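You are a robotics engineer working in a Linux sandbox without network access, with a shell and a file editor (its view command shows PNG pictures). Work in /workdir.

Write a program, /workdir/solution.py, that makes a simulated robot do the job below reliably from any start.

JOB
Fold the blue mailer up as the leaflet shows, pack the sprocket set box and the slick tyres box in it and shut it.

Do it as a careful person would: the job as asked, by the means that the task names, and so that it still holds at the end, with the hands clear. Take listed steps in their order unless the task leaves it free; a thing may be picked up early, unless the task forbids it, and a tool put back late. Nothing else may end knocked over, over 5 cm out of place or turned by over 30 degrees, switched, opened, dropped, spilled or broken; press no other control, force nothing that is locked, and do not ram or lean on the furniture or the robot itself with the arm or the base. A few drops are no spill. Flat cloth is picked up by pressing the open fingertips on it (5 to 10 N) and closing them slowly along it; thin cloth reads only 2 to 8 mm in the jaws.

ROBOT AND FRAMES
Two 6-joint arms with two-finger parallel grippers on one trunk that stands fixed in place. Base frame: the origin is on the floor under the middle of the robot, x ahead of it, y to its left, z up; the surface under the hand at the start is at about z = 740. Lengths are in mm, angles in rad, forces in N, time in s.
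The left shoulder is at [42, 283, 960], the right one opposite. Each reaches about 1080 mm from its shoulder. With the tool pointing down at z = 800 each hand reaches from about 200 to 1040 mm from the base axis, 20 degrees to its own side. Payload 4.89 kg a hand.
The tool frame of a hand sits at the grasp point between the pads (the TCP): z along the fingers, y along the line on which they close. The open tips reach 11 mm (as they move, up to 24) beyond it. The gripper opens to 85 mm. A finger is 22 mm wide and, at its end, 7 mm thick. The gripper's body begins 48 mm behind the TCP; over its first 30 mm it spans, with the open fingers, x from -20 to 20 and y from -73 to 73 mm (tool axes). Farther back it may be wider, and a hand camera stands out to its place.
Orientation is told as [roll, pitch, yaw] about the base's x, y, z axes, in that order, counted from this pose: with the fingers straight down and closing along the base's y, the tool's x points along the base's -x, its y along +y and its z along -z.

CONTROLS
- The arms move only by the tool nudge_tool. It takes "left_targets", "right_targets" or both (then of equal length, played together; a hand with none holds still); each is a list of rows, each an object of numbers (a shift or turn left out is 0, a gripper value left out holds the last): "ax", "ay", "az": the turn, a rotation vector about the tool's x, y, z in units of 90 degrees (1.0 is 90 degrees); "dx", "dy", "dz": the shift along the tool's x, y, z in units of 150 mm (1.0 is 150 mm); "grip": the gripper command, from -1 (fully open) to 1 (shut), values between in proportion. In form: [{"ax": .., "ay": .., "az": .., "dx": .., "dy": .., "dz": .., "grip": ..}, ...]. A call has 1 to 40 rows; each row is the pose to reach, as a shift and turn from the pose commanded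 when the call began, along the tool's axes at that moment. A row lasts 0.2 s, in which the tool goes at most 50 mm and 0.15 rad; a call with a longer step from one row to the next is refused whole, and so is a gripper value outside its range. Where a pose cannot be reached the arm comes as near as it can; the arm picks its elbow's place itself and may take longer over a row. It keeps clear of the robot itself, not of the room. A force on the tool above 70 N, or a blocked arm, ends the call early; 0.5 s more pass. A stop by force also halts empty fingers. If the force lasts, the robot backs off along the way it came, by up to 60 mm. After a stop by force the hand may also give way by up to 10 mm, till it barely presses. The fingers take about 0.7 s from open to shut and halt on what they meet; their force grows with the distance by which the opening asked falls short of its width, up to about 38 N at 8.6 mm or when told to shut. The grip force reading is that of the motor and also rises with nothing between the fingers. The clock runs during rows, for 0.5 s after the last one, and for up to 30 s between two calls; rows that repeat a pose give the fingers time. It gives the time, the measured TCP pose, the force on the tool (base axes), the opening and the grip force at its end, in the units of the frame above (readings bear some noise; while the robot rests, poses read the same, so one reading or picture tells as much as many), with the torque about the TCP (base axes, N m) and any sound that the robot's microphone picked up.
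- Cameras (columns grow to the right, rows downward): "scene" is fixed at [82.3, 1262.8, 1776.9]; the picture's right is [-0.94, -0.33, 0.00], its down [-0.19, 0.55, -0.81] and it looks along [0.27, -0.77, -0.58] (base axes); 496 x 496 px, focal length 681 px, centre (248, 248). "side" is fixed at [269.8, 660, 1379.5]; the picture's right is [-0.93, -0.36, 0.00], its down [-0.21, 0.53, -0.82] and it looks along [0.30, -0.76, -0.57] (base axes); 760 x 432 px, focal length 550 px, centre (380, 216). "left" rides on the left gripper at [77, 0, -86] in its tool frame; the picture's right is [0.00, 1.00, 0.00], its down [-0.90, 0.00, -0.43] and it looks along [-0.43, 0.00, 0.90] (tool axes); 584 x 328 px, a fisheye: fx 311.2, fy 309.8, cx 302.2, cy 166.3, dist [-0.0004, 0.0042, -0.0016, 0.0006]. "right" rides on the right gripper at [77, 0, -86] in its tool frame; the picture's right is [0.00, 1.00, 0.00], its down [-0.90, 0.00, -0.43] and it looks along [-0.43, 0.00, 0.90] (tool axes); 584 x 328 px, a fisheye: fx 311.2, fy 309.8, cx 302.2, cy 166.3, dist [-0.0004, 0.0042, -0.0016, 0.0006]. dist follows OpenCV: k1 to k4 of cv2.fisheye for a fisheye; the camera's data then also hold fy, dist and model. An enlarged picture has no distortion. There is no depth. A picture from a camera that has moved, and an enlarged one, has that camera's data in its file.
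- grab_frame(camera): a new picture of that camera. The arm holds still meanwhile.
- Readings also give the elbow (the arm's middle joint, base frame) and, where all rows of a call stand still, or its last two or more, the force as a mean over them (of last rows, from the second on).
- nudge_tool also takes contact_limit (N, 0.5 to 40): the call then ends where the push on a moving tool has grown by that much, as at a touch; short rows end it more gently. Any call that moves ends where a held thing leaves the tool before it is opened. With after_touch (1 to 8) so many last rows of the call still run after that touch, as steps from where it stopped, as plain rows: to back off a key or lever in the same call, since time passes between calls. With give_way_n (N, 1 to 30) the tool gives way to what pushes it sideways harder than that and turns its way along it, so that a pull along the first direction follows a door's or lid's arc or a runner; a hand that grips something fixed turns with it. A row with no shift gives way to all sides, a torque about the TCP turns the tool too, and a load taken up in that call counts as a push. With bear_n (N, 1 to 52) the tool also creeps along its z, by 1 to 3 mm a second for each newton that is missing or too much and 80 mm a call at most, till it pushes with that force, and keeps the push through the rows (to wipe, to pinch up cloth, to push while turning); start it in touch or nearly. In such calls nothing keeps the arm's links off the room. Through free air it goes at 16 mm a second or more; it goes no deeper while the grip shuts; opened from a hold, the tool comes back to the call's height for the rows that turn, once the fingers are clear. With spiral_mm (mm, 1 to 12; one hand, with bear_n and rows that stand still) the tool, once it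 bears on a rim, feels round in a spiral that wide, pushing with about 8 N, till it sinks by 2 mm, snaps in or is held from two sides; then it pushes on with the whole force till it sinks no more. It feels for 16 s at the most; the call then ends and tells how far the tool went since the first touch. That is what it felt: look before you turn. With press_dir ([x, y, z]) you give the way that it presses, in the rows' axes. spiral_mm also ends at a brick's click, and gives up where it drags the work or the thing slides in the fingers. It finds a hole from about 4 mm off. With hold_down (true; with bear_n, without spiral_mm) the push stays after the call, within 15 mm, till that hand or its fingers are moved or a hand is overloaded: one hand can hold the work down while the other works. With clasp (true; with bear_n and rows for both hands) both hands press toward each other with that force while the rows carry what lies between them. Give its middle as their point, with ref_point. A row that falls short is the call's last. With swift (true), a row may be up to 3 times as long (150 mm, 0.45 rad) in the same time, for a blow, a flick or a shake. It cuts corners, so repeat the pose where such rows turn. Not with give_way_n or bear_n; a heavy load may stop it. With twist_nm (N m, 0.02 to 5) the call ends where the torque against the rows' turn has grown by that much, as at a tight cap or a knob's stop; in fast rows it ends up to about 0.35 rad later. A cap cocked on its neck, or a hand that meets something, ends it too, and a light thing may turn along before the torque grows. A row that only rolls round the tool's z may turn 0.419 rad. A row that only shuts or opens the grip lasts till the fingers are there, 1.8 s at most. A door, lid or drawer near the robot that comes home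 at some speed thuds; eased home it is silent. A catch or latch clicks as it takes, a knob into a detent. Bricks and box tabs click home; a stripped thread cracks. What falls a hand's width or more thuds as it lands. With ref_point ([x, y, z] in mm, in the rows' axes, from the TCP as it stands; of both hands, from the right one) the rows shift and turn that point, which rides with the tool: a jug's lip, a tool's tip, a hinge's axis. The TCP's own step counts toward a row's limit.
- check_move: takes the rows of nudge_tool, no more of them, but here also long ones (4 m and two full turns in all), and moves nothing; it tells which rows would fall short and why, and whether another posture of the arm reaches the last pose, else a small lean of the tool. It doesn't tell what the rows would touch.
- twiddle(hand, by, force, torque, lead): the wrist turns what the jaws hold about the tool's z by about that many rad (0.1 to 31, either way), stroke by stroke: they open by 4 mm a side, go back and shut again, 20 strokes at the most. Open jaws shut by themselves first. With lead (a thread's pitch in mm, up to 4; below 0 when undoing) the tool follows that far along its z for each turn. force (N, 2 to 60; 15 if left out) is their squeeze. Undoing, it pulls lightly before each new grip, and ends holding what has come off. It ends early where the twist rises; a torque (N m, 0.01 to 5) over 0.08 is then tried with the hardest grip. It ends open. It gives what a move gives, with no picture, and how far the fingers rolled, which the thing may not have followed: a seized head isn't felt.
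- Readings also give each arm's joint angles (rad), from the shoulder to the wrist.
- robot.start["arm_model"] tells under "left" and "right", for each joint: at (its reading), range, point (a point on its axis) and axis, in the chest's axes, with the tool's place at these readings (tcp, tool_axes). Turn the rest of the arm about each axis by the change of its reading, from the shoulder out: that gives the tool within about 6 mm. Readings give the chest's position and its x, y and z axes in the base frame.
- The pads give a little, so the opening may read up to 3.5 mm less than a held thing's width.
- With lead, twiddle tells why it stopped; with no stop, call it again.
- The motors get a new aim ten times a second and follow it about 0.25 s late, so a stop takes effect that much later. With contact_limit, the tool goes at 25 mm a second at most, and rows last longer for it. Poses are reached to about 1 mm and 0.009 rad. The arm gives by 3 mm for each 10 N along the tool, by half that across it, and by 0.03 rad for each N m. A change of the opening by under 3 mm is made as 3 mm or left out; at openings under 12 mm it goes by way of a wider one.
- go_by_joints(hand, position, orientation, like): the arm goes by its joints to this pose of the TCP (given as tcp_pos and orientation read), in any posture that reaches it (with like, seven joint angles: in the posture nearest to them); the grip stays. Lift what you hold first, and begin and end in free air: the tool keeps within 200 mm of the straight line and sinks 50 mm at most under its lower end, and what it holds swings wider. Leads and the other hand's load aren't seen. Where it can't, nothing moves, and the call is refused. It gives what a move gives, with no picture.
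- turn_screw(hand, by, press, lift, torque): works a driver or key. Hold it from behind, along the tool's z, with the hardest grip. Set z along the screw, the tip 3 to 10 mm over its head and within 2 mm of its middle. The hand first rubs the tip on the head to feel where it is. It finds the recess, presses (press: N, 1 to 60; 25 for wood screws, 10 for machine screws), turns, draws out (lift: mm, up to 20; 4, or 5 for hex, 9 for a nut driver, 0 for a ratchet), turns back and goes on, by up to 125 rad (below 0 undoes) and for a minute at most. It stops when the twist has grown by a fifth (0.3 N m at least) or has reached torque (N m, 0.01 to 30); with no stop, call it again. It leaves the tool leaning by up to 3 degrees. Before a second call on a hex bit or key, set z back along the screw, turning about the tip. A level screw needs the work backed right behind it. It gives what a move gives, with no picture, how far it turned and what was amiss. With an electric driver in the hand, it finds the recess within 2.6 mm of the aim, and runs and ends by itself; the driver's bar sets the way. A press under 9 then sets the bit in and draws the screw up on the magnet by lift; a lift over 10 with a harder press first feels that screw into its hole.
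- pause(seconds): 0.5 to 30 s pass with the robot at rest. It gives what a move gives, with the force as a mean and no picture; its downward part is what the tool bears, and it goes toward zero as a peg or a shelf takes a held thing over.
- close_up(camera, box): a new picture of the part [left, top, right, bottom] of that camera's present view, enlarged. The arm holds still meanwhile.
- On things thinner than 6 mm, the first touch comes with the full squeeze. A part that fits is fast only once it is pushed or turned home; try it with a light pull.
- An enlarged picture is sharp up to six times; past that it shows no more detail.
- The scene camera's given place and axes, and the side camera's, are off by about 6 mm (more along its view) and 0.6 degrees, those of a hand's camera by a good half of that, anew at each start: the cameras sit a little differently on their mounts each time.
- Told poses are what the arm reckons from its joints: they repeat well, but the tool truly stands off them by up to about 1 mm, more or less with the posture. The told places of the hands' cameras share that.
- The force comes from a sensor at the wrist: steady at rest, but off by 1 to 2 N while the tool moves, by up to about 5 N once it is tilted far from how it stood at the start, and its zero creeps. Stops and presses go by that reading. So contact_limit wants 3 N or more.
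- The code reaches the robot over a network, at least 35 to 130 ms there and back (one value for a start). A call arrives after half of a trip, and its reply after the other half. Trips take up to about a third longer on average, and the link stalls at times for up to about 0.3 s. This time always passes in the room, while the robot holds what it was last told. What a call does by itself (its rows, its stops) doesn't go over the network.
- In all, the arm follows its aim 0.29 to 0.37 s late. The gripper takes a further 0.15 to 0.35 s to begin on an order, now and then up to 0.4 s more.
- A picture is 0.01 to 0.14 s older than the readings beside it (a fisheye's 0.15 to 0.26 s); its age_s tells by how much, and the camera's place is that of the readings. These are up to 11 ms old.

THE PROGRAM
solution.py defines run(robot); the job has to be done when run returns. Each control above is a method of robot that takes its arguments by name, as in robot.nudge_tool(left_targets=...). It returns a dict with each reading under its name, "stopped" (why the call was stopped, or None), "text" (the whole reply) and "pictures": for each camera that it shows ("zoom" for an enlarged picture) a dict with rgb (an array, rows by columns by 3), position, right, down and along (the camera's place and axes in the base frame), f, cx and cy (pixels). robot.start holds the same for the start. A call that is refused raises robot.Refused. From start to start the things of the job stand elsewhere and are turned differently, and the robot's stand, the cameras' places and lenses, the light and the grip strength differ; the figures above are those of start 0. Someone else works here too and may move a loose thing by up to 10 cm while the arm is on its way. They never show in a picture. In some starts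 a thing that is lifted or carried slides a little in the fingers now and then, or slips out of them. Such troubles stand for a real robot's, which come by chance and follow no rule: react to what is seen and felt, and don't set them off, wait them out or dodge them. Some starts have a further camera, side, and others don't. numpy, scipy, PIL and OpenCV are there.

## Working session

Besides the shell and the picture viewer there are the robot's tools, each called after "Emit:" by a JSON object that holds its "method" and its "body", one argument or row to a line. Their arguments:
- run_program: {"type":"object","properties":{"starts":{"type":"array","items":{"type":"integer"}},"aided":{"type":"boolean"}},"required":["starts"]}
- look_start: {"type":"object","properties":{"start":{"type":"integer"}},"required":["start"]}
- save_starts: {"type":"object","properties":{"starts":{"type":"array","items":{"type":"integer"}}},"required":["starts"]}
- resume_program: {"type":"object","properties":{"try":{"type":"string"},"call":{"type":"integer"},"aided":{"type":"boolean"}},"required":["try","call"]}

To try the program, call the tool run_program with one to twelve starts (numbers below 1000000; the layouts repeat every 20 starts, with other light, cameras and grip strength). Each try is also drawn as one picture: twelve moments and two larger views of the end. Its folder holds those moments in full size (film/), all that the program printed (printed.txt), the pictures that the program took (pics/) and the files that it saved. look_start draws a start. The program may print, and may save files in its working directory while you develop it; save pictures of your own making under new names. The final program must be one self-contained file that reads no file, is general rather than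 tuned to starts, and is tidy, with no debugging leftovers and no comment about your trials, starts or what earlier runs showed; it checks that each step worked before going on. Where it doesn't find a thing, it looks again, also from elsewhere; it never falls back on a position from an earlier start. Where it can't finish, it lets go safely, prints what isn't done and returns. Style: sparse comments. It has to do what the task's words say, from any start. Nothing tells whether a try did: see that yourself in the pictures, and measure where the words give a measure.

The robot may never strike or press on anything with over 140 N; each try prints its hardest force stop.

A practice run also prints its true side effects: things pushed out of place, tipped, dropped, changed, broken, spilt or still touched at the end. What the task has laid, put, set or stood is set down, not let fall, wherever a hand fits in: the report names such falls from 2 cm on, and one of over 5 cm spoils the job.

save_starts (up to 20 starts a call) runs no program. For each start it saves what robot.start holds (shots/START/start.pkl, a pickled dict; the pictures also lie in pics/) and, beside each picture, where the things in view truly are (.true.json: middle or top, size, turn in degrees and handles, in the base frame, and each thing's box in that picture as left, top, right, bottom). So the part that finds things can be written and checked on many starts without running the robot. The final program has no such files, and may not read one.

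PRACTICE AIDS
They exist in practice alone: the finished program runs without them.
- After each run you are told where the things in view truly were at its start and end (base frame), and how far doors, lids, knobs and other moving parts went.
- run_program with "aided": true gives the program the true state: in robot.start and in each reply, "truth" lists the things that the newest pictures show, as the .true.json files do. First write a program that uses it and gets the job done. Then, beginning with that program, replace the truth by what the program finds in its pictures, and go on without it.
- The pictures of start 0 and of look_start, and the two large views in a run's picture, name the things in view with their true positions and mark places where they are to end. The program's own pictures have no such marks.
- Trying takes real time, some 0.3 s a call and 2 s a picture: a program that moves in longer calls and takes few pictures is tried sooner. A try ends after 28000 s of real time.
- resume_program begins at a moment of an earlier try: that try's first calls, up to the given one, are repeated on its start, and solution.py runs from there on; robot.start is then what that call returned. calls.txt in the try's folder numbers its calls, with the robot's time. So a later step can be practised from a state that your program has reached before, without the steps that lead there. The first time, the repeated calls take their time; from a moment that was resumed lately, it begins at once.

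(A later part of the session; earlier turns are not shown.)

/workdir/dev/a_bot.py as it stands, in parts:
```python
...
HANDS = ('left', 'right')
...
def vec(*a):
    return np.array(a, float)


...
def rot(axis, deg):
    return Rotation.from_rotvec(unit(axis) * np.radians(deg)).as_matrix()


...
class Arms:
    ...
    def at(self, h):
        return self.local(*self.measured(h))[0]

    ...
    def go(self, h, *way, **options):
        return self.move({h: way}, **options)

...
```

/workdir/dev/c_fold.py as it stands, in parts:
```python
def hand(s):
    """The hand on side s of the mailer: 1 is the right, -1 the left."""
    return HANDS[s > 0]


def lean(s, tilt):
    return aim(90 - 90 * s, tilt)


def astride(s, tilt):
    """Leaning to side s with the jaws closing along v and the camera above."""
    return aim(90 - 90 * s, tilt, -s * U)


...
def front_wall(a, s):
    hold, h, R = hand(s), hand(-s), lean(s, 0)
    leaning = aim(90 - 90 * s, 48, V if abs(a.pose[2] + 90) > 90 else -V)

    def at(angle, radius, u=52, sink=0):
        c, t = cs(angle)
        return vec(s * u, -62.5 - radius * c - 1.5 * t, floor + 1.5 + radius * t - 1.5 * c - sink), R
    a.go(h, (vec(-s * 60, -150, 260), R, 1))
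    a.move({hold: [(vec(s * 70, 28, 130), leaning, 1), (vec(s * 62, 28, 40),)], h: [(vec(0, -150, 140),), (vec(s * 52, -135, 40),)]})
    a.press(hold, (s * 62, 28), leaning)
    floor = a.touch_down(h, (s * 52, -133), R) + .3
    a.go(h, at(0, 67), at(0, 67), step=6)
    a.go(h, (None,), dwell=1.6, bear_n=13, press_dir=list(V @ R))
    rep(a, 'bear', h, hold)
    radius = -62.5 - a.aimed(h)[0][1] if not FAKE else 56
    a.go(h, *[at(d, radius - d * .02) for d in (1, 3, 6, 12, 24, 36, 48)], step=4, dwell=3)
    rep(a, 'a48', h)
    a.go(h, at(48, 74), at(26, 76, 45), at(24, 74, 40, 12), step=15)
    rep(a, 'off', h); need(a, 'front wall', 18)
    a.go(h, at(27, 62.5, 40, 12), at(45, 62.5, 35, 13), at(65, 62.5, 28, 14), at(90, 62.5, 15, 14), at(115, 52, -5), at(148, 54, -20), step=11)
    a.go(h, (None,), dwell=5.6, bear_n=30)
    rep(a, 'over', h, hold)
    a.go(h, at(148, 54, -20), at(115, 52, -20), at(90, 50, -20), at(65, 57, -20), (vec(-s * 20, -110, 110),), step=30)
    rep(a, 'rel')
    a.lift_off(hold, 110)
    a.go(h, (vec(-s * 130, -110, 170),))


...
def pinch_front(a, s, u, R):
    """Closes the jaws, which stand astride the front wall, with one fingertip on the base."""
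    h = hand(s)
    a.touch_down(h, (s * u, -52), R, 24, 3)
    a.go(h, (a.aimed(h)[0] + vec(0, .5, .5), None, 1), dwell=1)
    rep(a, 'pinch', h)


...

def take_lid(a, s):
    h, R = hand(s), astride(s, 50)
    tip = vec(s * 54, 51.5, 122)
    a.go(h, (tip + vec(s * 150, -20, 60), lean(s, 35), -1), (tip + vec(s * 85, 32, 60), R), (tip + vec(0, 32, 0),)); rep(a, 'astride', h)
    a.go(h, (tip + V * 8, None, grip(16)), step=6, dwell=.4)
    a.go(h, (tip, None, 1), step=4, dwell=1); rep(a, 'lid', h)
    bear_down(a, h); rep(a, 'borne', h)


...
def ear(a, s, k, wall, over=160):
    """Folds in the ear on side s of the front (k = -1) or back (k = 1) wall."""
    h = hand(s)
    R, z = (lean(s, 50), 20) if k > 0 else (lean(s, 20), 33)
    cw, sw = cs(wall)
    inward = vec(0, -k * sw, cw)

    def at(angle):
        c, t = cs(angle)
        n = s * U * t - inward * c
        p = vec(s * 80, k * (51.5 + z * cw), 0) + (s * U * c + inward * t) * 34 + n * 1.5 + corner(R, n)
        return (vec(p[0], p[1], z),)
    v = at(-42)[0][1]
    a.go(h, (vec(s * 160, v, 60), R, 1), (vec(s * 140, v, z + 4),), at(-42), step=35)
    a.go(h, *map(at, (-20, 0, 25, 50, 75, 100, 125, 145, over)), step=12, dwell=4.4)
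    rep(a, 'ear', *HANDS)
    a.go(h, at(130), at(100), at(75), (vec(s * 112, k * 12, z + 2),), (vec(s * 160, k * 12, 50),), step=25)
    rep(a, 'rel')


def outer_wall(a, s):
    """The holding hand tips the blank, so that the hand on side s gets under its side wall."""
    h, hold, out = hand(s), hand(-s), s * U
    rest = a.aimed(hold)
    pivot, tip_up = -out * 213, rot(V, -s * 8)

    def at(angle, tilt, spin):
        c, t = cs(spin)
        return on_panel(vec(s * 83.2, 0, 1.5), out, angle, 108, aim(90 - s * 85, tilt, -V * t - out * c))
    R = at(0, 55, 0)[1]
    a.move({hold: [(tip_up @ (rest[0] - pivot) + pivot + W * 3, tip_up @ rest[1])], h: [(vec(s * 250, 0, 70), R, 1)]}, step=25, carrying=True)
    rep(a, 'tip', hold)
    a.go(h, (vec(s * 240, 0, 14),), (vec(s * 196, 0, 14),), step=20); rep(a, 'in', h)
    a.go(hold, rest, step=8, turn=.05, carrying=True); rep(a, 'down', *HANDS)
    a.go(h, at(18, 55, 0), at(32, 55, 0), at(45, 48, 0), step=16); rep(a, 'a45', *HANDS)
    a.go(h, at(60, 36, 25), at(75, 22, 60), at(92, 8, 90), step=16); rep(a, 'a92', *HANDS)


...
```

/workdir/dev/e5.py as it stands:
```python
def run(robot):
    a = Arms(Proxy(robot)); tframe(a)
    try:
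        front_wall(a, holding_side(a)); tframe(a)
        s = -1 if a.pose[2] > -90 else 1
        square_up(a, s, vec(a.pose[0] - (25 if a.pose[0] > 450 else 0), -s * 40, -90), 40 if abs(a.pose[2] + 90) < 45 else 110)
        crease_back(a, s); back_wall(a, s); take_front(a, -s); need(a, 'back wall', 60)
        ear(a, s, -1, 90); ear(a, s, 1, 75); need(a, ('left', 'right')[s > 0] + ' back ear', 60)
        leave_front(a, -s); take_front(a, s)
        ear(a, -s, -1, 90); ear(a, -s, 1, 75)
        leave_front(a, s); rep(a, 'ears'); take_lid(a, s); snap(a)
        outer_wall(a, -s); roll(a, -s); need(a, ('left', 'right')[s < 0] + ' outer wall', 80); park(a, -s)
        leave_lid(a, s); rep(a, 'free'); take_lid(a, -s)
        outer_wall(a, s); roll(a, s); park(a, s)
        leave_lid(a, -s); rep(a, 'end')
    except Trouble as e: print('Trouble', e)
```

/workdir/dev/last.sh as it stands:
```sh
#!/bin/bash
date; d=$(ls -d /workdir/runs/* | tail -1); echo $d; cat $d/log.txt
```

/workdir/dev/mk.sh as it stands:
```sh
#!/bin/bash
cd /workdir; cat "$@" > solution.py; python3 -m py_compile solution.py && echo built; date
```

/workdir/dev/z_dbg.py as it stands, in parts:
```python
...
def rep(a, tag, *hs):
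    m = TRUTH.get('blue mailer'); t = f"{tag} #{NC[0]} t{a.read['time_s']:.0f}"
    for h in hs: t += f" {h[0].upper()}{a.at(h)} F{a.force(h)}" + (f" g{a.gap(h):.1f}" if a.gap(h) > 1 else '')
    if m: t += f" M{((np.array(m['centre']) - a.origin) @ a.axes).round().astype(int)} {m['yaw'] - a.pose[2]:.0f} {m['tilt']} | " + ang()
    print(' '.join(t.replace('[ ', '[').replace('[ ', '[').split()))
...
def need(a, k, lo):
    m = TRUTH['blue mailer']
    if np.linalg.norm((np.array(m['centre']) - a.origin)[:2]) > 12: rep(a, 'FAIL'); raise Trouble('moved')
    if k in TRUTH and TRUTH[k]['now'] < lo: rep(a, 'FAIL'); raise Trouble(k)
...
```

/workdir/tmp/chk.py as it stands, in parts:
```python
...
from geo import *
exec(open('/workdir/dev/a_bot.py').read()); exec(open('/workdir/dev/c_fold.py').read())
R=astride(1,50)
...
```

```bash
cd /workdir && dev/last.sh
```

```text
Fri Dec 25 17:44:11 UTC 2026
/workdir/runs/029_start13
bear #9 t16 L[51.9 -123.7 0. ] F[0.5 -12.3 2.3] R[61.6 29.5 6.9] F[0.4 -1.8 35.5] M[-1 2 1] 0 0 |
a48 #10 t23 L[52.3 -104.7 44.6] F[-2.1 -11.6 7. ] M[0 3 1] 0 0 | FW45
off #11 t25 L[41.3 -129.9 18.5] F[0.3 -0. 0.6] M[0 3 1] 0 0 | FW21
over #13 t36 L[-17.9 -12.5 16.7] F[-2.4 -1. 31.1] R[61.8 30.6 6.8] F[0.1 1.8 34.1] M[-1 4 1] -1 0 | FW162 LFE-79 RFE-79
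rel #14 t39 M[-1 4 1] -1 0 | FW94 LFE-43 RFE-43
pinch #21 t55 R[0. -54.1 3.5] F[0.4 -1.1 0.1] g2.9 M[0 -3 2] 0 0 | FW90
down #22 t58 R[-0.1 -53.9 4.1] F[0.2 -0.4 -0.6] g2.9 M[0 -3 2] 0 0 |
near #23 t63 L[-64.3 86.7 36.6] F[0.1 0.5 1.4] M[0 -3 2] 0 0 |
tipped #27 t74 L[-60.2 85.8 9.5] F[1.8 -5.7 32.4] R[0.5 5.9 96.6] F[-2.4 0.4 -10.2] g2.9 M[0 27 48] 1 64 | FW53 BW64 LOW1 LLW1
free #30 t81 L[-219.6 198.2 79.6] F[0.5 0.1 1. ] R[0.1 -35.3 62.7] F[0.1 -0.2 -1.5] g2.9 M[0 6 32] 0 34 | FW70 BW33
flat #31 t83 L[-219.5 198. 79.8] F[0.5 0.1 1.1] R[0.5 -53.7 4.5] F[-0.9 -0.6 -0.7] g2.9 M[0 -3 2] 0 0 | FW90 BW29
under #32 t86 L[-55.7 217. 79.1] F[0.6 0.9 0.5] R[0.5 -53.7 4.4] F[-0.9 -0.9 -1.1] g2.9 M[1 -3 2] 0 0 | BW32
left #34 t92 L[-55.7 217.2 79.1] F[0.5 1.2 0.6] R[189.9 -59.2 120.7] F[1.3 0.3 0.4] g28.0 M[1 -4 2] 0 0 |
held #38 t100 R[140.4 0.7 2.3] F[-4.6 -1.9 34.6] g79.2 M[2 -5 2] 0 0 | RWT-1 RIW1
a52 #39 t101 L[-59.2 163.5 120.9] F[1.1 1.5 0.5] R[140.5 0.7 2.3] F[-4.7 -1.4 34.3] g79.2 M[2 -5 2] 0 0 | BW48 L4
a90 #40 t104 L[-58.9 60.8 74.4] F[-0.7 3.3 0.9] R[140.5 0.7 2.3] F[-3.7 -2. 35.3] g79.2 M[2 -5 2] 0 0 | BW87
over #42 t112 L[-46.8 13.7 34.1] F[-3.5 3.2 10.3] R[140.6 0.5 2.2] F[-3.5 -2.6 34.6] g79.2 M[2 -6 1] 0 0 | BW145 L1 LBE-20 LOW0 RBE-20
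rel #43 t116 M[2 -6 2] 0 0 | BW82 LBE-6 RBE-6
   ! 44 ['stopped in row 4 (right hand): the held thing left the tool; the commanded pose is now the measured one']
off #45 t118 M[2 -6 2] 0 0 |
pinch #49 t130 R[19.5 -51.7 7.2] F[0.2 -0.6 -0.4] g2.9 M[2 -1 2] 0 0 | BW81
ear #52 t142 L[-55.1 -30.3 32.3] F[-0.2 1.1 1.1] R[20. -51.6 6.6] F[-0.9 -0.2 6.2] g2.9 M[3 -1 1] 0 0 | BW75
rel #53 t145 M[3 -1 2] 0 0 |
ear #55 t156 L[-48.6 30.1 18.9] F[-0. -0.1 2. ] R[20.2 -51.4 6.8] F[0.9 -0.5 4.6] g3.2 M[3 -1 1] 0 0 | BW71 LBE154
rel #56 t158 M[3 -1 1] 0 0 | LBE89
pinch #62 t175 L[-19.2 -54.1 6.7] F[0. 0.4 1.1] g2.9 M[3 -3 2] 0 0 |
ear #65 t187 L[-19.3 -54.1 6.2] F[-0.5 -2.4 13.7] g2.9 R[55.7 -27.9 33.1] F[1.2 0.3 -0.3] M[3 -2 2] 0 0 | RFE-44
rel #66 t189 M[3 -2 2] 0 0 |
ear #68 t200 L[-19.6 -54.1 6.1] F[-0.6 1.1 2.5] g3.2 R[49.8 32.3 20.4] F[2.3 -1.1 1.2] M[2 -2 2] 1 0 | BW72 L-0 RBE161 RLW10
rel #69 t203 M[3 -2 2] 0 0 | RBE93
ears #71 t209 M[2 -3 1] 0 0 |
astride #72 t214 L[-54.1 83.4 121.5] F[0.2 0.7 1. ] g85.1 M[2 -3 1] 0 0 |
lid #74 t218 L[-54.2 52.1 122.4] F[0.7 1.8 4.9] g2.9 M[1 0 1] 0 0 | BW89 L1
borne #75 t219 L[-54.3 52.2 122.4] F[1.4 1.1 10.6] g2.9 M[1 0 2] 0 0 |
tip #77 t222 L[-72.2 52.3 143.2] F[0.4 0.7 0.6] g2.9 M[-1 0 26] 0 9 | BW84 LOW3 LWT1
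in #78 t224 R[196.6 -0.3 14.1] F[1.5 0.1 1. ] M[-1 0 26] 0 9 |
down #79 t226 L[-54.1 52.3 122.3] F[0. 0.3 10.7] g2.9 R[196.7 -0.5 14.1] F[1.5 0.4 0.4] M[1 -2 2] 0 1 | BW88 L3 LOW1 ROW11 RWT6 RIW5
a45 #80 t227 L[-54.2 52.5 122.3] F[0.3 0.7 10.2] g2.9 R[169.1 2.4 68.3] F[2.5 0.7 -1.2] M[1 -2 3] 0 1 | ROW38 RWT8 RIW7
a92 #81 t231 L[-66.9 58.1 124.3] F[-30.4 17. 12.2] g3.5 R[99.4 -5.1 105.2] F[29.6 -14.5 -3.2] M[-23 -18 7] 1 4 | BW65 L20 LOW2 ROW55 RWT29 RIW15 RLW44
r45 #83 t236 R[80.3 -0.3 98.6] F[0.8 -3.9 10.9] g62.1 M[-15 -35 6] 2 4 | FW88 BW49 L38 LOW1 LLW-2 RFE-49 ROW80 RWT40 RIW13 RLW112
r90 #84 t239 R[66.8 0.8 63.2] F[5.2 -0.8 5.2] g60.8 M[-23 -33 6] 0 3 | FW86 BW59 L30 LLW-0 RFE-52 ROW84 RWT82 RLW130
down #85 t243 R[62.5 2.1 35.2] F[5.7 -1.3 15.8] g46.4 M[-22 -33 8] 1 4 | FW82 BW58 L33 TF1 RFE-54 RBE88 ROW88 RWT60 RIW92 RLW123
g14 #86 t245 R[68.1 3.7 31. ] F[-22.4 -3.4 27.6] g18.4 M[-13 -36 11] 2 6 | FW80 L37 LLW-3 RFE-52 RBE90 ROW90 RIW114 RLW119
shut #87 t247 R[69.6 3.2 30.4] F[-22.5 -3.9 26.2] g9.6 M[-10 -37 10] 3 6 | FW79 BW59 L34 RIW120 RLW116
open #88 t249 R[76.5 0.7 19.8] F[-9.1 -2.7 6.4] g27.5 M[-12 -31 5] 2 1 | FW80 L29 RFE-50 RWT58 RIW121 RLW118
away #89 t251 R[78. -1.5 77. ] F[-3.8 -4.3 -1.7] g13.1 M[10 -31 24] 1 12 | FW78 LLW-1 RWT55 RIW116 RLW99
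top #91 t253 R[76.6 -1. 68.9] F[-2.2 -2.3 -0.4] g12.8 M[7 -30 18] 1 9 | FW82 RFE-60 RWT56 RLW101
seat #92 t256 R[74.1 1.1 55.8] F[-2. -3.8 18.6] g12.8 M[1 -28 10] 2 6 | FW86 RFE-69 RLW102
off #93 t257 R[77.5 -2.1 77.9] F[0.6 -3.1 -11.4] g12.8 M[9 -31 25] 1 11 | FW80 BW60 RFE-55 RLW100
FAIL #94 t257 M[9 -31 25] 1 11 | RFE-54
Trouble moved
```

```bash
cd /workdir
python3 - <<'E'
s=open('dev/c_fold.py').read()
s=s.replace("""at(148, 54, -20), step=11)
    a.go(h, (None,), dwell=5.6, bear_n=30)
""","""at(140, 53, -20), step=11)
    a.go(h, at(152, 53, -20, 4.5), step=4, dwell=5.4)
""").replace("a.go(h, at(148, 54, -20), at(115, 52, -20),","a.go(h, at(140, 53, -20), at(115, 52, -20),")
s=s.replace("at(-42)","at(-50)").replace("(-20, 0, 25,","(-25, 0, 25,").replace("(lean(s, 50), 20) if k > 0","(lean(s, 53), 21) if k > 0")
s=s.replace("""    h, R = hand(s), astride(s, 50)
    tip = vec(s * 54, 51.5, 122)
    a.go(h, (tip + vec(s * 150, -20, 60), lean(s, 35), -1), (tip + vec(s * 85, 32, 60), R), (tip + vec(0, 32, 0),)); rep(a, 'astride', h)""","""    h = hand(s)
    tip, R = lid_hold(s, 87)
    a.go(h, (tip + vec(s * 150, -20, 60), lean(s, 35), -1), (tip + vec(s * 85, 28, 60), R), (tip + vec(0, 28, 0),)); rep(a, 'astride', h)""")
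s=s.replace("def take_lid(","""def lid_hold(s, wall, lid=0):
    \"\"\"Pose of the hand that pinches the lid from side s.\"\"\"
    crease = vec(0, 51.5, 1.5) + rot(U, wall) @ V * 63
    turn = rot(U, wall + lid - 90)
    return crease + turn @ vec(s * 54, 0, 57.5), turn @ astride(s, 50)


def take_lid(""")
s=s.replace("""    a.go(hold, rest, step=8, turn=.05, carrying=True); rep""","""    tip, upright = lid_hold(-s, 88.5, -5)
    a.go(hold, rest, (tip - W * 2.5, upright), step=8, turn=.05, carrying=True); rep""")
s=s.replace("rep(a, 'ear', *HANDS)","rep(a, 'ear', *HANDS); need(a, hand(s) + (' back ear' if k > 0 else ' front ear'), 120)")
s=s.replace("rep(a, 'a92', *HANDS)","rep(a, 'a92', *HANDS); need(a, hand(s) + ' outer wall', 75)")
open('dev/c_fold.py','w').write(s)
E
dev/mk.sh dev/a_bot.py dev/z_dbg.py dev/c_fold.py dev/e5.py && python3 dev/fake.py 12 13
```

```text
built
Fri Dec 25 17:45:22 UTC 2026
== 12 t306 ear: lJ0.1(q3); ear: lE9(drv+/sproc); pinch: lJ0.22(q3); ear: rJ0.22(q3); ears: lJ0.25(q3); in: lE13(cou-/sproc)
== 13 t303 ear: lJ0.2(q3); ear: lE10(cou+/sproc)
```

Emit:
{"method": "run_program", "body": {
  "starts": [13],
  "aided": true
}}

```text
start 13: the program ran to its end; ended at 324 s after 122 calls; force stops 0; side effects: none; picture: runs/030_start13/film.png
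truly, at the start (base frame, mm): blue mailer middle [451.0, -15.0, 741.0], turned -83.0 degrees; sprocket set box middle [577.0, 275.0, 749.0], turned 129.0 degrees; blue mailer inside top [455.0, -14.0, 743.0], turned -83.0 degrees; slick tyres box middle [509.0, -392.0, 749.0], turned 1.0 degrees; blue mailer right inner wall middle [474.0, -197.0, 741.0], turned to -0.0 degrees (shut 90.0, open 0.0); blue mailer right wall top middle [469.0, -163.0, 741.0], turned to -0.0 degrees (shut 90.0, open 0.0); blue mailer right back ear middle [544.0, -106.0, 741.0], turned to 0.0 degrees (shut 90.0, open 0.0); blue mailer left lid wing middle [602.0, 100.0, 741.0], turned to 0.0 degrees (shut 90.0, open 0.0); blue mailer right outer wall middle [465.0, -129.0, 741.0], turned to -0.0 degrees (shut 90.0, open 0.0); blue mailer right lid wing middle [626.0, -88.0, 741.0], turned to 0.0 degrees (shut 90.0, open 0.0); blue mailer left back ear middle [519.0, 97.0, 741.0], turned to 0.0 degrees (shut 90.0, open 0.0); blue mailer right front ear middle [383.0, -127.0, 741.0], turned to -0.0 degrees (shut 90.0, open 0.0); blue mailer tuck flap middle [691.0, 16.0, 741.0], turned to -0.0 degrees (shut 90.0, open 0.0); blue mailer left inner wall middle [428.0, 168.0, 741.0], turned to -0.0 degrees (shut 90.0, open 0.0); blue mailer left wall top middle [432.0, 134.0, 741.0], turned to -0.0 degrees (shut 90.0, open 0.0); blue mailer lid middle [614.0, 6.0, 741.0], turned to -0.0 degrees (shut 90.0, open 0.0)
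truly, at the end (base frame, mm): blue mailer middle [432.0, 36.0, 741.0], turned -89.0 degrees; sprocket set box middle [577.0, 275.0, 749.0], turned 129.0 degrees; blue mailer inside top [436.0, 36.0, 743.0], turned -89.0 degrees; slick tyres box middle [509.0, -392.0, 749.0], turned 1.0 degrees; blue mailer right lid wing middle [489.0, -59.0, 854.0], turned to -0.2 degrees (shut 90.0, open 0.0); blue mailer right wall top middle [434.0, -45.0, 804.0], turned to 94.2 degrees (shut 90.0, open 0.0); blue mailer right outer wall middle [434.0, -48.0, 773.0], turned to 89.6 degrees (shut 90.0, open 0.0); blue mailer right back ear middle [463.0, -44.0, 772.0], turned to 89.4 degrees (shut 90.0, open 0.0); blue mailer right inner wall middle [433.0, -41.0, 773.0], turned to 85.1 degrees (shut 90.0, open 0.0); blue mailer tuck flap middle [492.0, 36.0, 932.0], turned to 0.0 degrees (shut 90.0, open 0.0); blue mailer right front ear middle [404.0, -45.0, 772.0], turned to 89.4 degrees (shut 90.0, open 0.0); blue mailer lid middle [488.0, 36.0, 854.0], turned to -2.1 degrees (shut 90.0, open 0.0); blue mailer left lid wing middle [486.0, 131.0, 854.0], turned to 0.3 degrees (shut 90.0, open 0.0); blue mailer back wall middle [485.0, 36.0, 773.0], turned to 89.0 degrees (shut 90.0, open 0.0); blue mailer left wall top middle [431.0, 116.0, 804.0], turned to 93.4 degrees (shut 90.0, open 0.0); blue mailer front wall middle [381.0, 35.0, 773.0], turned to 89.3 degrees (shut 90.0, open 0.0)
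truly, parts that move: blue mailer right inner wall turns from 90 (shut) to 0 (open) degrees: -0 at the start, -0 to 109.2 on the way, 85.1 at the end; blue mailer right wall top turns from 90 (shut) to 0 (open) degrees: -0 at the start, -1.3 to 94.7 on the way, 94.2 at the end; blue mailer right back ear turns from 90 (shut) to 0 (open) degrees: 0 at the start, -8 to 157.6 on the way, 89.4 at the end; blue mailer left lid wing turns from 90 (shut) to 0 (open) degrees: 0 at the start, 0 to 1.1 on the way, 0.3 at the end; blue mailer right outer wall turns from 90 (shut) to 0 (open) degrees: -0 at the start, -0.1 to 90.5 on the way, 89.6 at the end; blue mailer right lid wing turns from 90 (shut) to 0 (open) degrees: 0 at the start, -0.9 to 0.2 on the way, -0.2 at the end; blue mailer left back ear turns from 90 (shut) to 0 (open) degrees: 0 at the start, -8 to 153.5 on the way, 89.4 at the end; blue mailer right front ear turns from 90 (shut) to 0 (open) degrees: -0 at the start, -39.9 to 161.4 on the way, 89.4 at the end
```

```bash
cd /workdir && dev/last.sh | grep -v '^\(bear\|a48\|near\|tipped\|free #3\|flat\|under\|left\|held\|a52\|a90\)'
```

```text
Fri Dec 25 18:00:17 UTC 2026
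/workdir/runs/030_start13
off #11 t25 L[40.6 -130.4 18.8] F[-0.1 0.1 0.7] M[0 3 1] 0 0 | FW20
over #13 t36 L[-18.7 -15. 27.5] F[0.9 -1.3 10.7] R[62.1 30.7 7. ] F[0.2 2.1 35.1] M[-1 4 1] -1 0 | FW150 LFE-40 RFE-40
rel #14 t38 M[-1 4 1] -1 0 | FW87 LFE-18 RFE-18
pinch #21 t54 R[-0.9 -54.1 3.6] F[-0.5 -0.6 -0.9] g2.9 M[1 -3 1] 0 0 | FW90
down #22 t57 R[-0.8 -53.6 3.8] F[-0. -0.6 0.6] g2.9 M[1 -3 2] 0 0 |
over #42 t111 L[-45.1 13.9 33.3] F[-2.2 3.1 7.5] R[142.2 -0. 1.6] F[5. -4.8 37.4] g80.3 M[5 -12 1] 2 0 | BW140 L-8 LBE-8 LOW0 RBE-8
rel #43 t115 M[4 -10 2] 2 0 | BW78 LBE-1 RBE-1
   ! 44 ['stopped in row 4 (right hand): the held thing left the tool; the commanded pose is now the measured one']
off #45 t117 M[3 -8 2] 1 0 |
pinch #49 t129 R[19.9 -51.4 7.4] F[0.7 -0.3 0. ] g2.9 M[4 -1 2] 0 0 | FW90 BW75
ear #52 t141 L[-53.7 -28.9 32.2] F[-0.3 1.4 0.2] R[20.1 -51.7 6.8] F[2.9 -3.6 11.3] g2.9 M[4 -1 2] 0 0 | BW72 L-9 LFE157
rel #53 t144 M[4 -1 1] 0 0 | LFE90
ear #55 t155 L[-47. 31.2 19.9] F[-0.5 0.3 1.2] R[20.2 -51.3 6.7] F[2.4 -1.3 10.7] g3.2 M[5 -1 2] 0 0 | BW67 LBE154
rel #56 t157 M[4 -1 2] 0 0 | LBE88
pinch #62 t174 L[-17.5 -53. 6.8] F[0. 0.5 1.5] g2.9 M[4 -1 2] 0 0 |
ear #65 t186 L[-17.7 -53.2 6.2] F[1.1 0.2 6.4] g2.9 R[55.3 -28.2 33.6] F[1.4 1.3 -0.1] M[4 -2 2] 0 0 | RFE161
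rel #66 t188 M[4 -1 2] 1 0 | RFE93
ear #68 t199 L[-17.9 -52.7 5.9] F[-0.4 0.5 7.5] g2.9 R[48.3 32.2 21.8] F[1.9 -0.7 1.5] M[3 -1 2] 1 0 | RBE158
rel #69 t202 M[3 -1 2] 0 0 | RBE91
ears #71 t208 M[4 -1 2] 0 0 | FW88
astride #72 t213 L[-54.1 85.1 122.4] F[0.3 1.2 1.5] g85.1 M[5 -2 1] 0 0 | L-10
lid #74 t217 L[-53.6 57.5 123.8] F[0.9 1.6 4.9] g2.9 M[6 -11 2] 0 0 | BW78 L9
borne #75 t218 L[-53.6 58.4 123.6] F[0.8 2.1 11.5] g2.9 M[6 -11 2] 0 0 |
tip #77 t221 L[-72.1 57.1 143.5] F[0.5 0.7 0.9] g2.9 M[5 -3 26] 0 9 | BW80 L2 LOW3 LWT1
in #78 t223 R[194.9 -1.5 14.3] F[2.3 0.1 0.8] M[5 -3 26] 0 9 |
down #79 t225 L[-53.9 60.9 124.8] F[0.1 3.2 15.5] g2.9 R[195.2 -1.6 14.5] F[2.6 -0.1 0.2] M[7 -3 3] 0 1 | BW84 L0 ROW12 RWT6 RIW5
a45 #80 t227 L[-53.9 60.8 124.8] F[0.3 3.1 15.9] g2.9 R[167.7 1.7 69.1] F[2.7 0.6 0.3] M[6 -4 3] 0 1 | BW85 ROW41 RWT7 RIW6
a92 #81 t230 L[-53.8 60.8 124.8] F[0.6 2.9 16. ] g3.2 R[88. -1. 109.2] F[0.8 -0.3 -0.6] M[6 -4 3] 0 1 | BW84 ROW90
r45 #83 t235 R[81.3 -0.9 94. ] F[1.9 -1.3 0.5] g60.5 M[6 -4 2] 0 1 | RWT39 RIW14
r90 #84 t238 R[65.1 -1.2 61.7] F[0.3 -1.1 0.1] g60.5 M[6 -4 2] 0 1 | RWT80 RIW11
down #85 t242 R[64.3 -0.7 30.1] F[6.4 -1.3 7.2] g48.0 M[4 -4 1] 0 0 | RWT93 RIW36
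g14 #86 t246 R[78.3 -0.5 22. ] F[3.6 -3.6 13.9] g19.2 M[3 -4 1] 0 0 | RFE92 RWT81 RIW87
shut #87 t247 R[82.6 -0.4 21.9] F[11. -2.4 14.1] g9.1 M[3 -4 1] 0 0 | RFE90 RBE90 RWT71 RIW109
open #88 t249 R[82.7 -0.6 22. ] F[-0.3 -0.6 -1. ] g26.4 M[3 -4 2] 0 0 | RWT76 RIW103
away #89 t252 R[77.6 -0.6 80.6] F[-0.2 -1.2 -1. ] M[3 -4 2] 0 0 |
   ! 91 ['heard: click']
top #91 t254 R[77.6 -1. 67.3] F[-0.9 0. 0.1] M[3 -4 2] 0 0 | L-1 ROW90 RWT83 RIW96
seat #92 t257 R[76. -0.8 63.7] F[0.3 -7.6 23.5] M[3 -3 2] -1 0 | BW86 RWT95 RIW85
off #93 t258 R[77.6 -3.7 91.2] F[-0. -1.2 -0.4] M[4 -2 3] 0 2 | BW88
free #97 t267 M[2 6 1] -1 0 | LOW0 LIW1
astride #98 t271 R[55.1 83.1 119.7] F[1.4 -0.1 1.6] g84.8 M[2 6 1] -1 0 |
lid #100 t275 R[55.6 55.4 119.2] F[1.7 -0. 0.6] g2.9 M[4 -2 2] 0 0 | BW88
borne #101 t276 R[55.5 55.7 119. ] F[1.3 -0.5 5.5] g2.9 M[4 -2 2] 0 0 |
tip #102 t280 R[73.6 55.5 141.1] F[1.5 0.3 0.2] g2.9 M[6 -2 32] 0 8 |
in #103 t282 L[-196.6 2.9 18.1] F[0. 0.7 1.4] M[7 -2 32] 0 8 |
down #104 t284 L[-196.7 2.5 18. ] F[0.1 1.1 1. ] R[55.5 57.7 118.8] F[1.6 1.1 5.6] g2.9 M[4 -2 2] 0 0 | L-5 LOW11 LWT6 LIW5
a45 #105 t286 L[-168.8 4.5 73.3] F[0. 0.4 0.3] R[55.5 57.4 118.9] F[2.2 0.8 5.4] g3.2 M[4 -3 2] 0 0 | LOW38 LWT8 LIW8
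a92 #106 t289 L[-89.1 1.6 112.9] F[-1.2 0.7 0.8] R[55.4 57.5 118.8] F[1.4 -0.2 6.6] g2.9 M[4 -3 2] 0 0 | LOW86 LWT5 LIW5
r45 #108 t294 L[-83. 1.8 98.4] F[-0.9 -0.3 2.2] g60.5 M[4 -2 2] 0 0 | LBE90 LOW90 LWT28 LIW14
r90 #109 t297 L[-66.7 2.1 66.4] F[-0.2 0.8 2.6] g60.8 M[4 -3 2] 0 0 | LWT72 LIW12
down #110 t301 L[-63.5 2. 33.3] F[0.6 1. 3.1] g46.7 M[4 -2 1] 0 0 | FW89 LWT100 LIW31
g14 #111 t303 L[-74.3 3.7 24.2] F[14.5 1.1 6.8] g20.3 M[1 -2 1] -1 0 | LFE89 LOW89 LWT90 LIW75
shut #112 t305 L[-79.3 3.7 25.1] F[5.1 -0.6 10.9] g9.6 M[1 -2 1] -1 0 | LOW90 LWT71 LIW109
open #113 t308 L[-79.1 3.5 25.6] F[0.5 -0.5 0.7] g26.4 M[3 -3 2] 0 1 | LWT79 LIW101
away #114 t310 L[-79.2 1.8 85.3] F[0. 0.1 0. ] M[3 -3 2] 0 1 |
   ! 116 ['heard: click']
top #116 t313 L[-78.9 1.6 66.7] F[0.3 -0.3 1.6] M[3 -3 2] 0 0 | LWT81 LIW98
seat #117 t316 L[-77.7 2.1 65. ] F[-0.2 -5.8 21.9] M[3 -2 2] 0 0 | LWT93 LIW86
off #118 t316 L[-79. 0.5 94. ] F[-0. -0.1 0. ] M[3 -4 3] 0 1 |
end #122 t324 M[4 3 1] 1 0 | L-2
```

```bash
cd /workdir && wc -l dev/*.py && cat dev/a_bot.py
```

```text
  172 dev/a_bot.py
  234 dev/c_fold.py
   16 dev/e1.py
   42 dev/e2.py
    7 dev/e3.py
    9 dev/e4.py
   16 dev/e5.py
   79 dev/fake.py
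  105 dev/geo.py
   10 dev/hist.py
  103 dev/lib0.py
   65 dev/lib1.py
   38 dev/s1.py
   13 dev/sheet.py
   62 dev/z_dbg.py
  971 total
import re
import numpy as np
import cv2
from scipy.spatial.transform import Rotation

U, V, W = np.eye(3)
HANDS = ('left', 'right')
TABLE_Z = 740.0
TIP = 24.0          # shut fingertips beyond the TCP


class Trouble(Exception):
    pass


def vec(*a):
    return np.array(a, float)


def unit(v):
    return np.asarray(v, float) / np.linalg.norm(v)


def rot(axis, deg):
    return Rotation.from_rotvec(unit(axis) * np.radians(deg)).as_matrix()


def cs(deg):
    return np.cos(np.radians(deg)), np.sin(np.radians(deg))


def grip(gap):
    return 1 - gap / 42.5


def short(gap):
    """How much the fingertips draw back at this opening."""
    return TIP + 33.1 - np.sqrt(57.5 ** 2 - (gap / 2 - 5.65) ** 2)


def aim(az, tilt, cam=-V):
    """Tool axes of a hand that leans by tilt toward azimuth az, its camera toward cam."""
    (ca, sa), (ct, st) = cs(az), cs(tilt)
    z = -vec(ca * st, sa * st, ct)
    x = unit(cam - z * (z @ cam))
    return np.c_[x, np.cross(z, x), z]


def corner(R, n, gap=0):
    """From the fingertip corner that meets a face with normal n to the tip point."""
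    side = np.clip(n @ R / .15, -1, 1)
    return R @ vec(11 * side[0], (7.3 + gap / 2) * side[1], short(gap))


class Arms:
    """Moves the fingertips in a work frame that lies on the table."""

    def __init__(self, robot):
        self.robot, self.read = robot, robot.start
        self.cmd = {h: self.measured(h) for h in HANDS}
        self.grip = {h: float(np.clip(grip(self.read[h + '_finger_gap']), -1, 1)) for h in HANDS}
        self.set_frame((0, 0, 0))

    def set_frame(self, pose):
        self.pose = np.array(pose, float)
        self.origin, self.axes = vec(pose[0], pose[1], TABLE_Z), rot(W, pose[2])

    def measured(self, h):
        R = Rotation.from_euler('xyz', self.read[h + '_orientation']).as_matrix() @ np.diag([-1., 1., -1.])
        return np.array(self.read[h + '_tcp_pos'], float), R

    def local(self, p, R):
        return (p + R[:, 2] * TIP - self.origin) @ self.axes, self.axes.T @ R

    def at(self, h):
        return self.local(*self.measured(h))[0]

    def aimed(self, h):
        return self.local(*self.cmd[h])

    def force(self, h):
        return np.array(self.read[h + '_ft_force']) @ self.axes

    def gap(self, h):
        return self.read[h + '_finger_gap']

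    def call(self, name, **args):
        reply = getattr(self.robot, name)(**args)
        if 'time_s' in reply:
            self.read = reply
        return reply

    def pause(self, seconds):
        self.call('pause', seconds=seconds)

    def rows(self, ways, step, turn):
        """Way points (tip, axes, grip; None keeps the last) cut into rows."""
        now = {h: self.aimed(h) + (self.grip[h],) for h in ways}
        rows = {h: [] for h in ways}
        for k in range(max(map(len, ways.values()))):
            legs, n = {}, 1
            for h, way in ways.items():
                point = way[min(k, len(way) - 1)]
                to = [old if new is None else new for old, new in zip(now[h], tuple(point) + (None, None))]
                spin = Rotation.from_matrix(now[h][1].T @ to[1]).as_rotvec()
                n = max(n, np.linalg.norm(to[0] - now[h][0]) / step, np.linalg.norm(spin) / turn)
                legs[h] = to, spin
            n = int(np.ceil(n - 1e-6))
            for h, (to, spin) in legs.items():
                p, R, g = now[h]
                for f in np.arange(1, n + 1) / n:
                    rows[h].append((p + (to[0] - p) * f, R @ Rotation.from_rotvec(spin * f).as_matrix(), g + (to[2] - g) * f))
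                now[h] = to
        return rows

    def move(self, ways, step=40, turn=.13, dwell=0, carrying=False, **options):
        """Plays the ways of one or both hands; True if it ended at a touch that was asked for."""
        rows = {h: r + r[-1:] * round(dwell / .2) for h, r in self.rows(ways, step, turn).items()}
        while any(rows.values()):
            args, ends = {}, {}
            for h in rows:
                p0, R0 = self.cmd[h]
                args[h + '_targets'] = []
                for tip, R, g in rows[h][:40]:
                    R = self.axes @ R
                    p = self.origin + self.axes @ tip - R[:, 2] * TIP
                    shift, spin = (p - p0) @ R0 / 150, Rotation.from_matrix(R0.T @ R).as_rotvec() / (np.pi / 2)
                    args[h + '_targets'].append(dict(zip(('dx', 'dy', 'dz', 'ax', 'ay', 'az', 'grip'),
                                                         map(float, (*shift, *spin, np.clip(g, -1, 1))))))
                    ends[h] = p, R
            reply = self.call('nudge_tool', **args, **options)
            stop, fell_short = reply['stopped'], 'out of reach' in reply['text']
            row = re.search(r'stopped in row (\d+)', reply['text'])
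            done = int(row.group(1)) if stop and row else 40
            for h in rows:
                self.grip[h] = rows[h][:done][-1][2]
                self.cmd[h] = self.measured(h) if stop or fell_short else ends[h]
                if 'bear_n' in options and not stop:
                    self.cmd[h] = self.measured(h)[0] - .3 * np.array(reply[h + '_ft_force']), ends[h][1]
            if fell_short:
                raise Trouble('a pose is out of reach')
            if stop and 'held thing' in stop and not carrying:
                rest = {h: r[done - 1:] for h, r in rows.items()}
                rows = self.rows(rest, max(step, 45), .14)
                continue
            if stop and 'as much as was asked' in stop:
                return True
            if stop:
                raise Trouble(stop)
            rows = {h: r[40:] for h, r in rows.items()}
        return False

    def go(self, h, *way, **options):
        return self.move({h: way}, **options)

    def touch_down(self, h, p, R, gap=0, top=0.):
        """Lowers the fingertips onto a level surface at about z = top; gives the error of that height."""
        o = corner(R, W, gap)
        tip = vec(p[0], p[1], top + o[2]) + R[:, 2] * short(gap) * vec(1, 1, 0)
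        self.go(h, (tip + W * 9, R, grip(gap)))
        if not self.go(h, (tip - W * 7,), step=4, contact_limit=4):
            raise Trouble('felt nothing under the fingers')
        return self.at(h)[2] - tip[2]

    def press(self, h, p, R, gap=0, newton=36, top=3.):
        error = self.touch_down(h, p, R, gap, top)
        self.go(h, (None,), dwell=.6, bear_n=newton, hold_down=True, press_dir=list(-W @ R))
        return error

    def lift_off(self, h, height=35):
        self.cmd[h] = self.measured(h)[0] - .3 * np.array(self.read[h + '_ft_force']), self.cmd[h][1]
        self.go(h, (self.aimed(h)[0] + W * height,), step=18)
```

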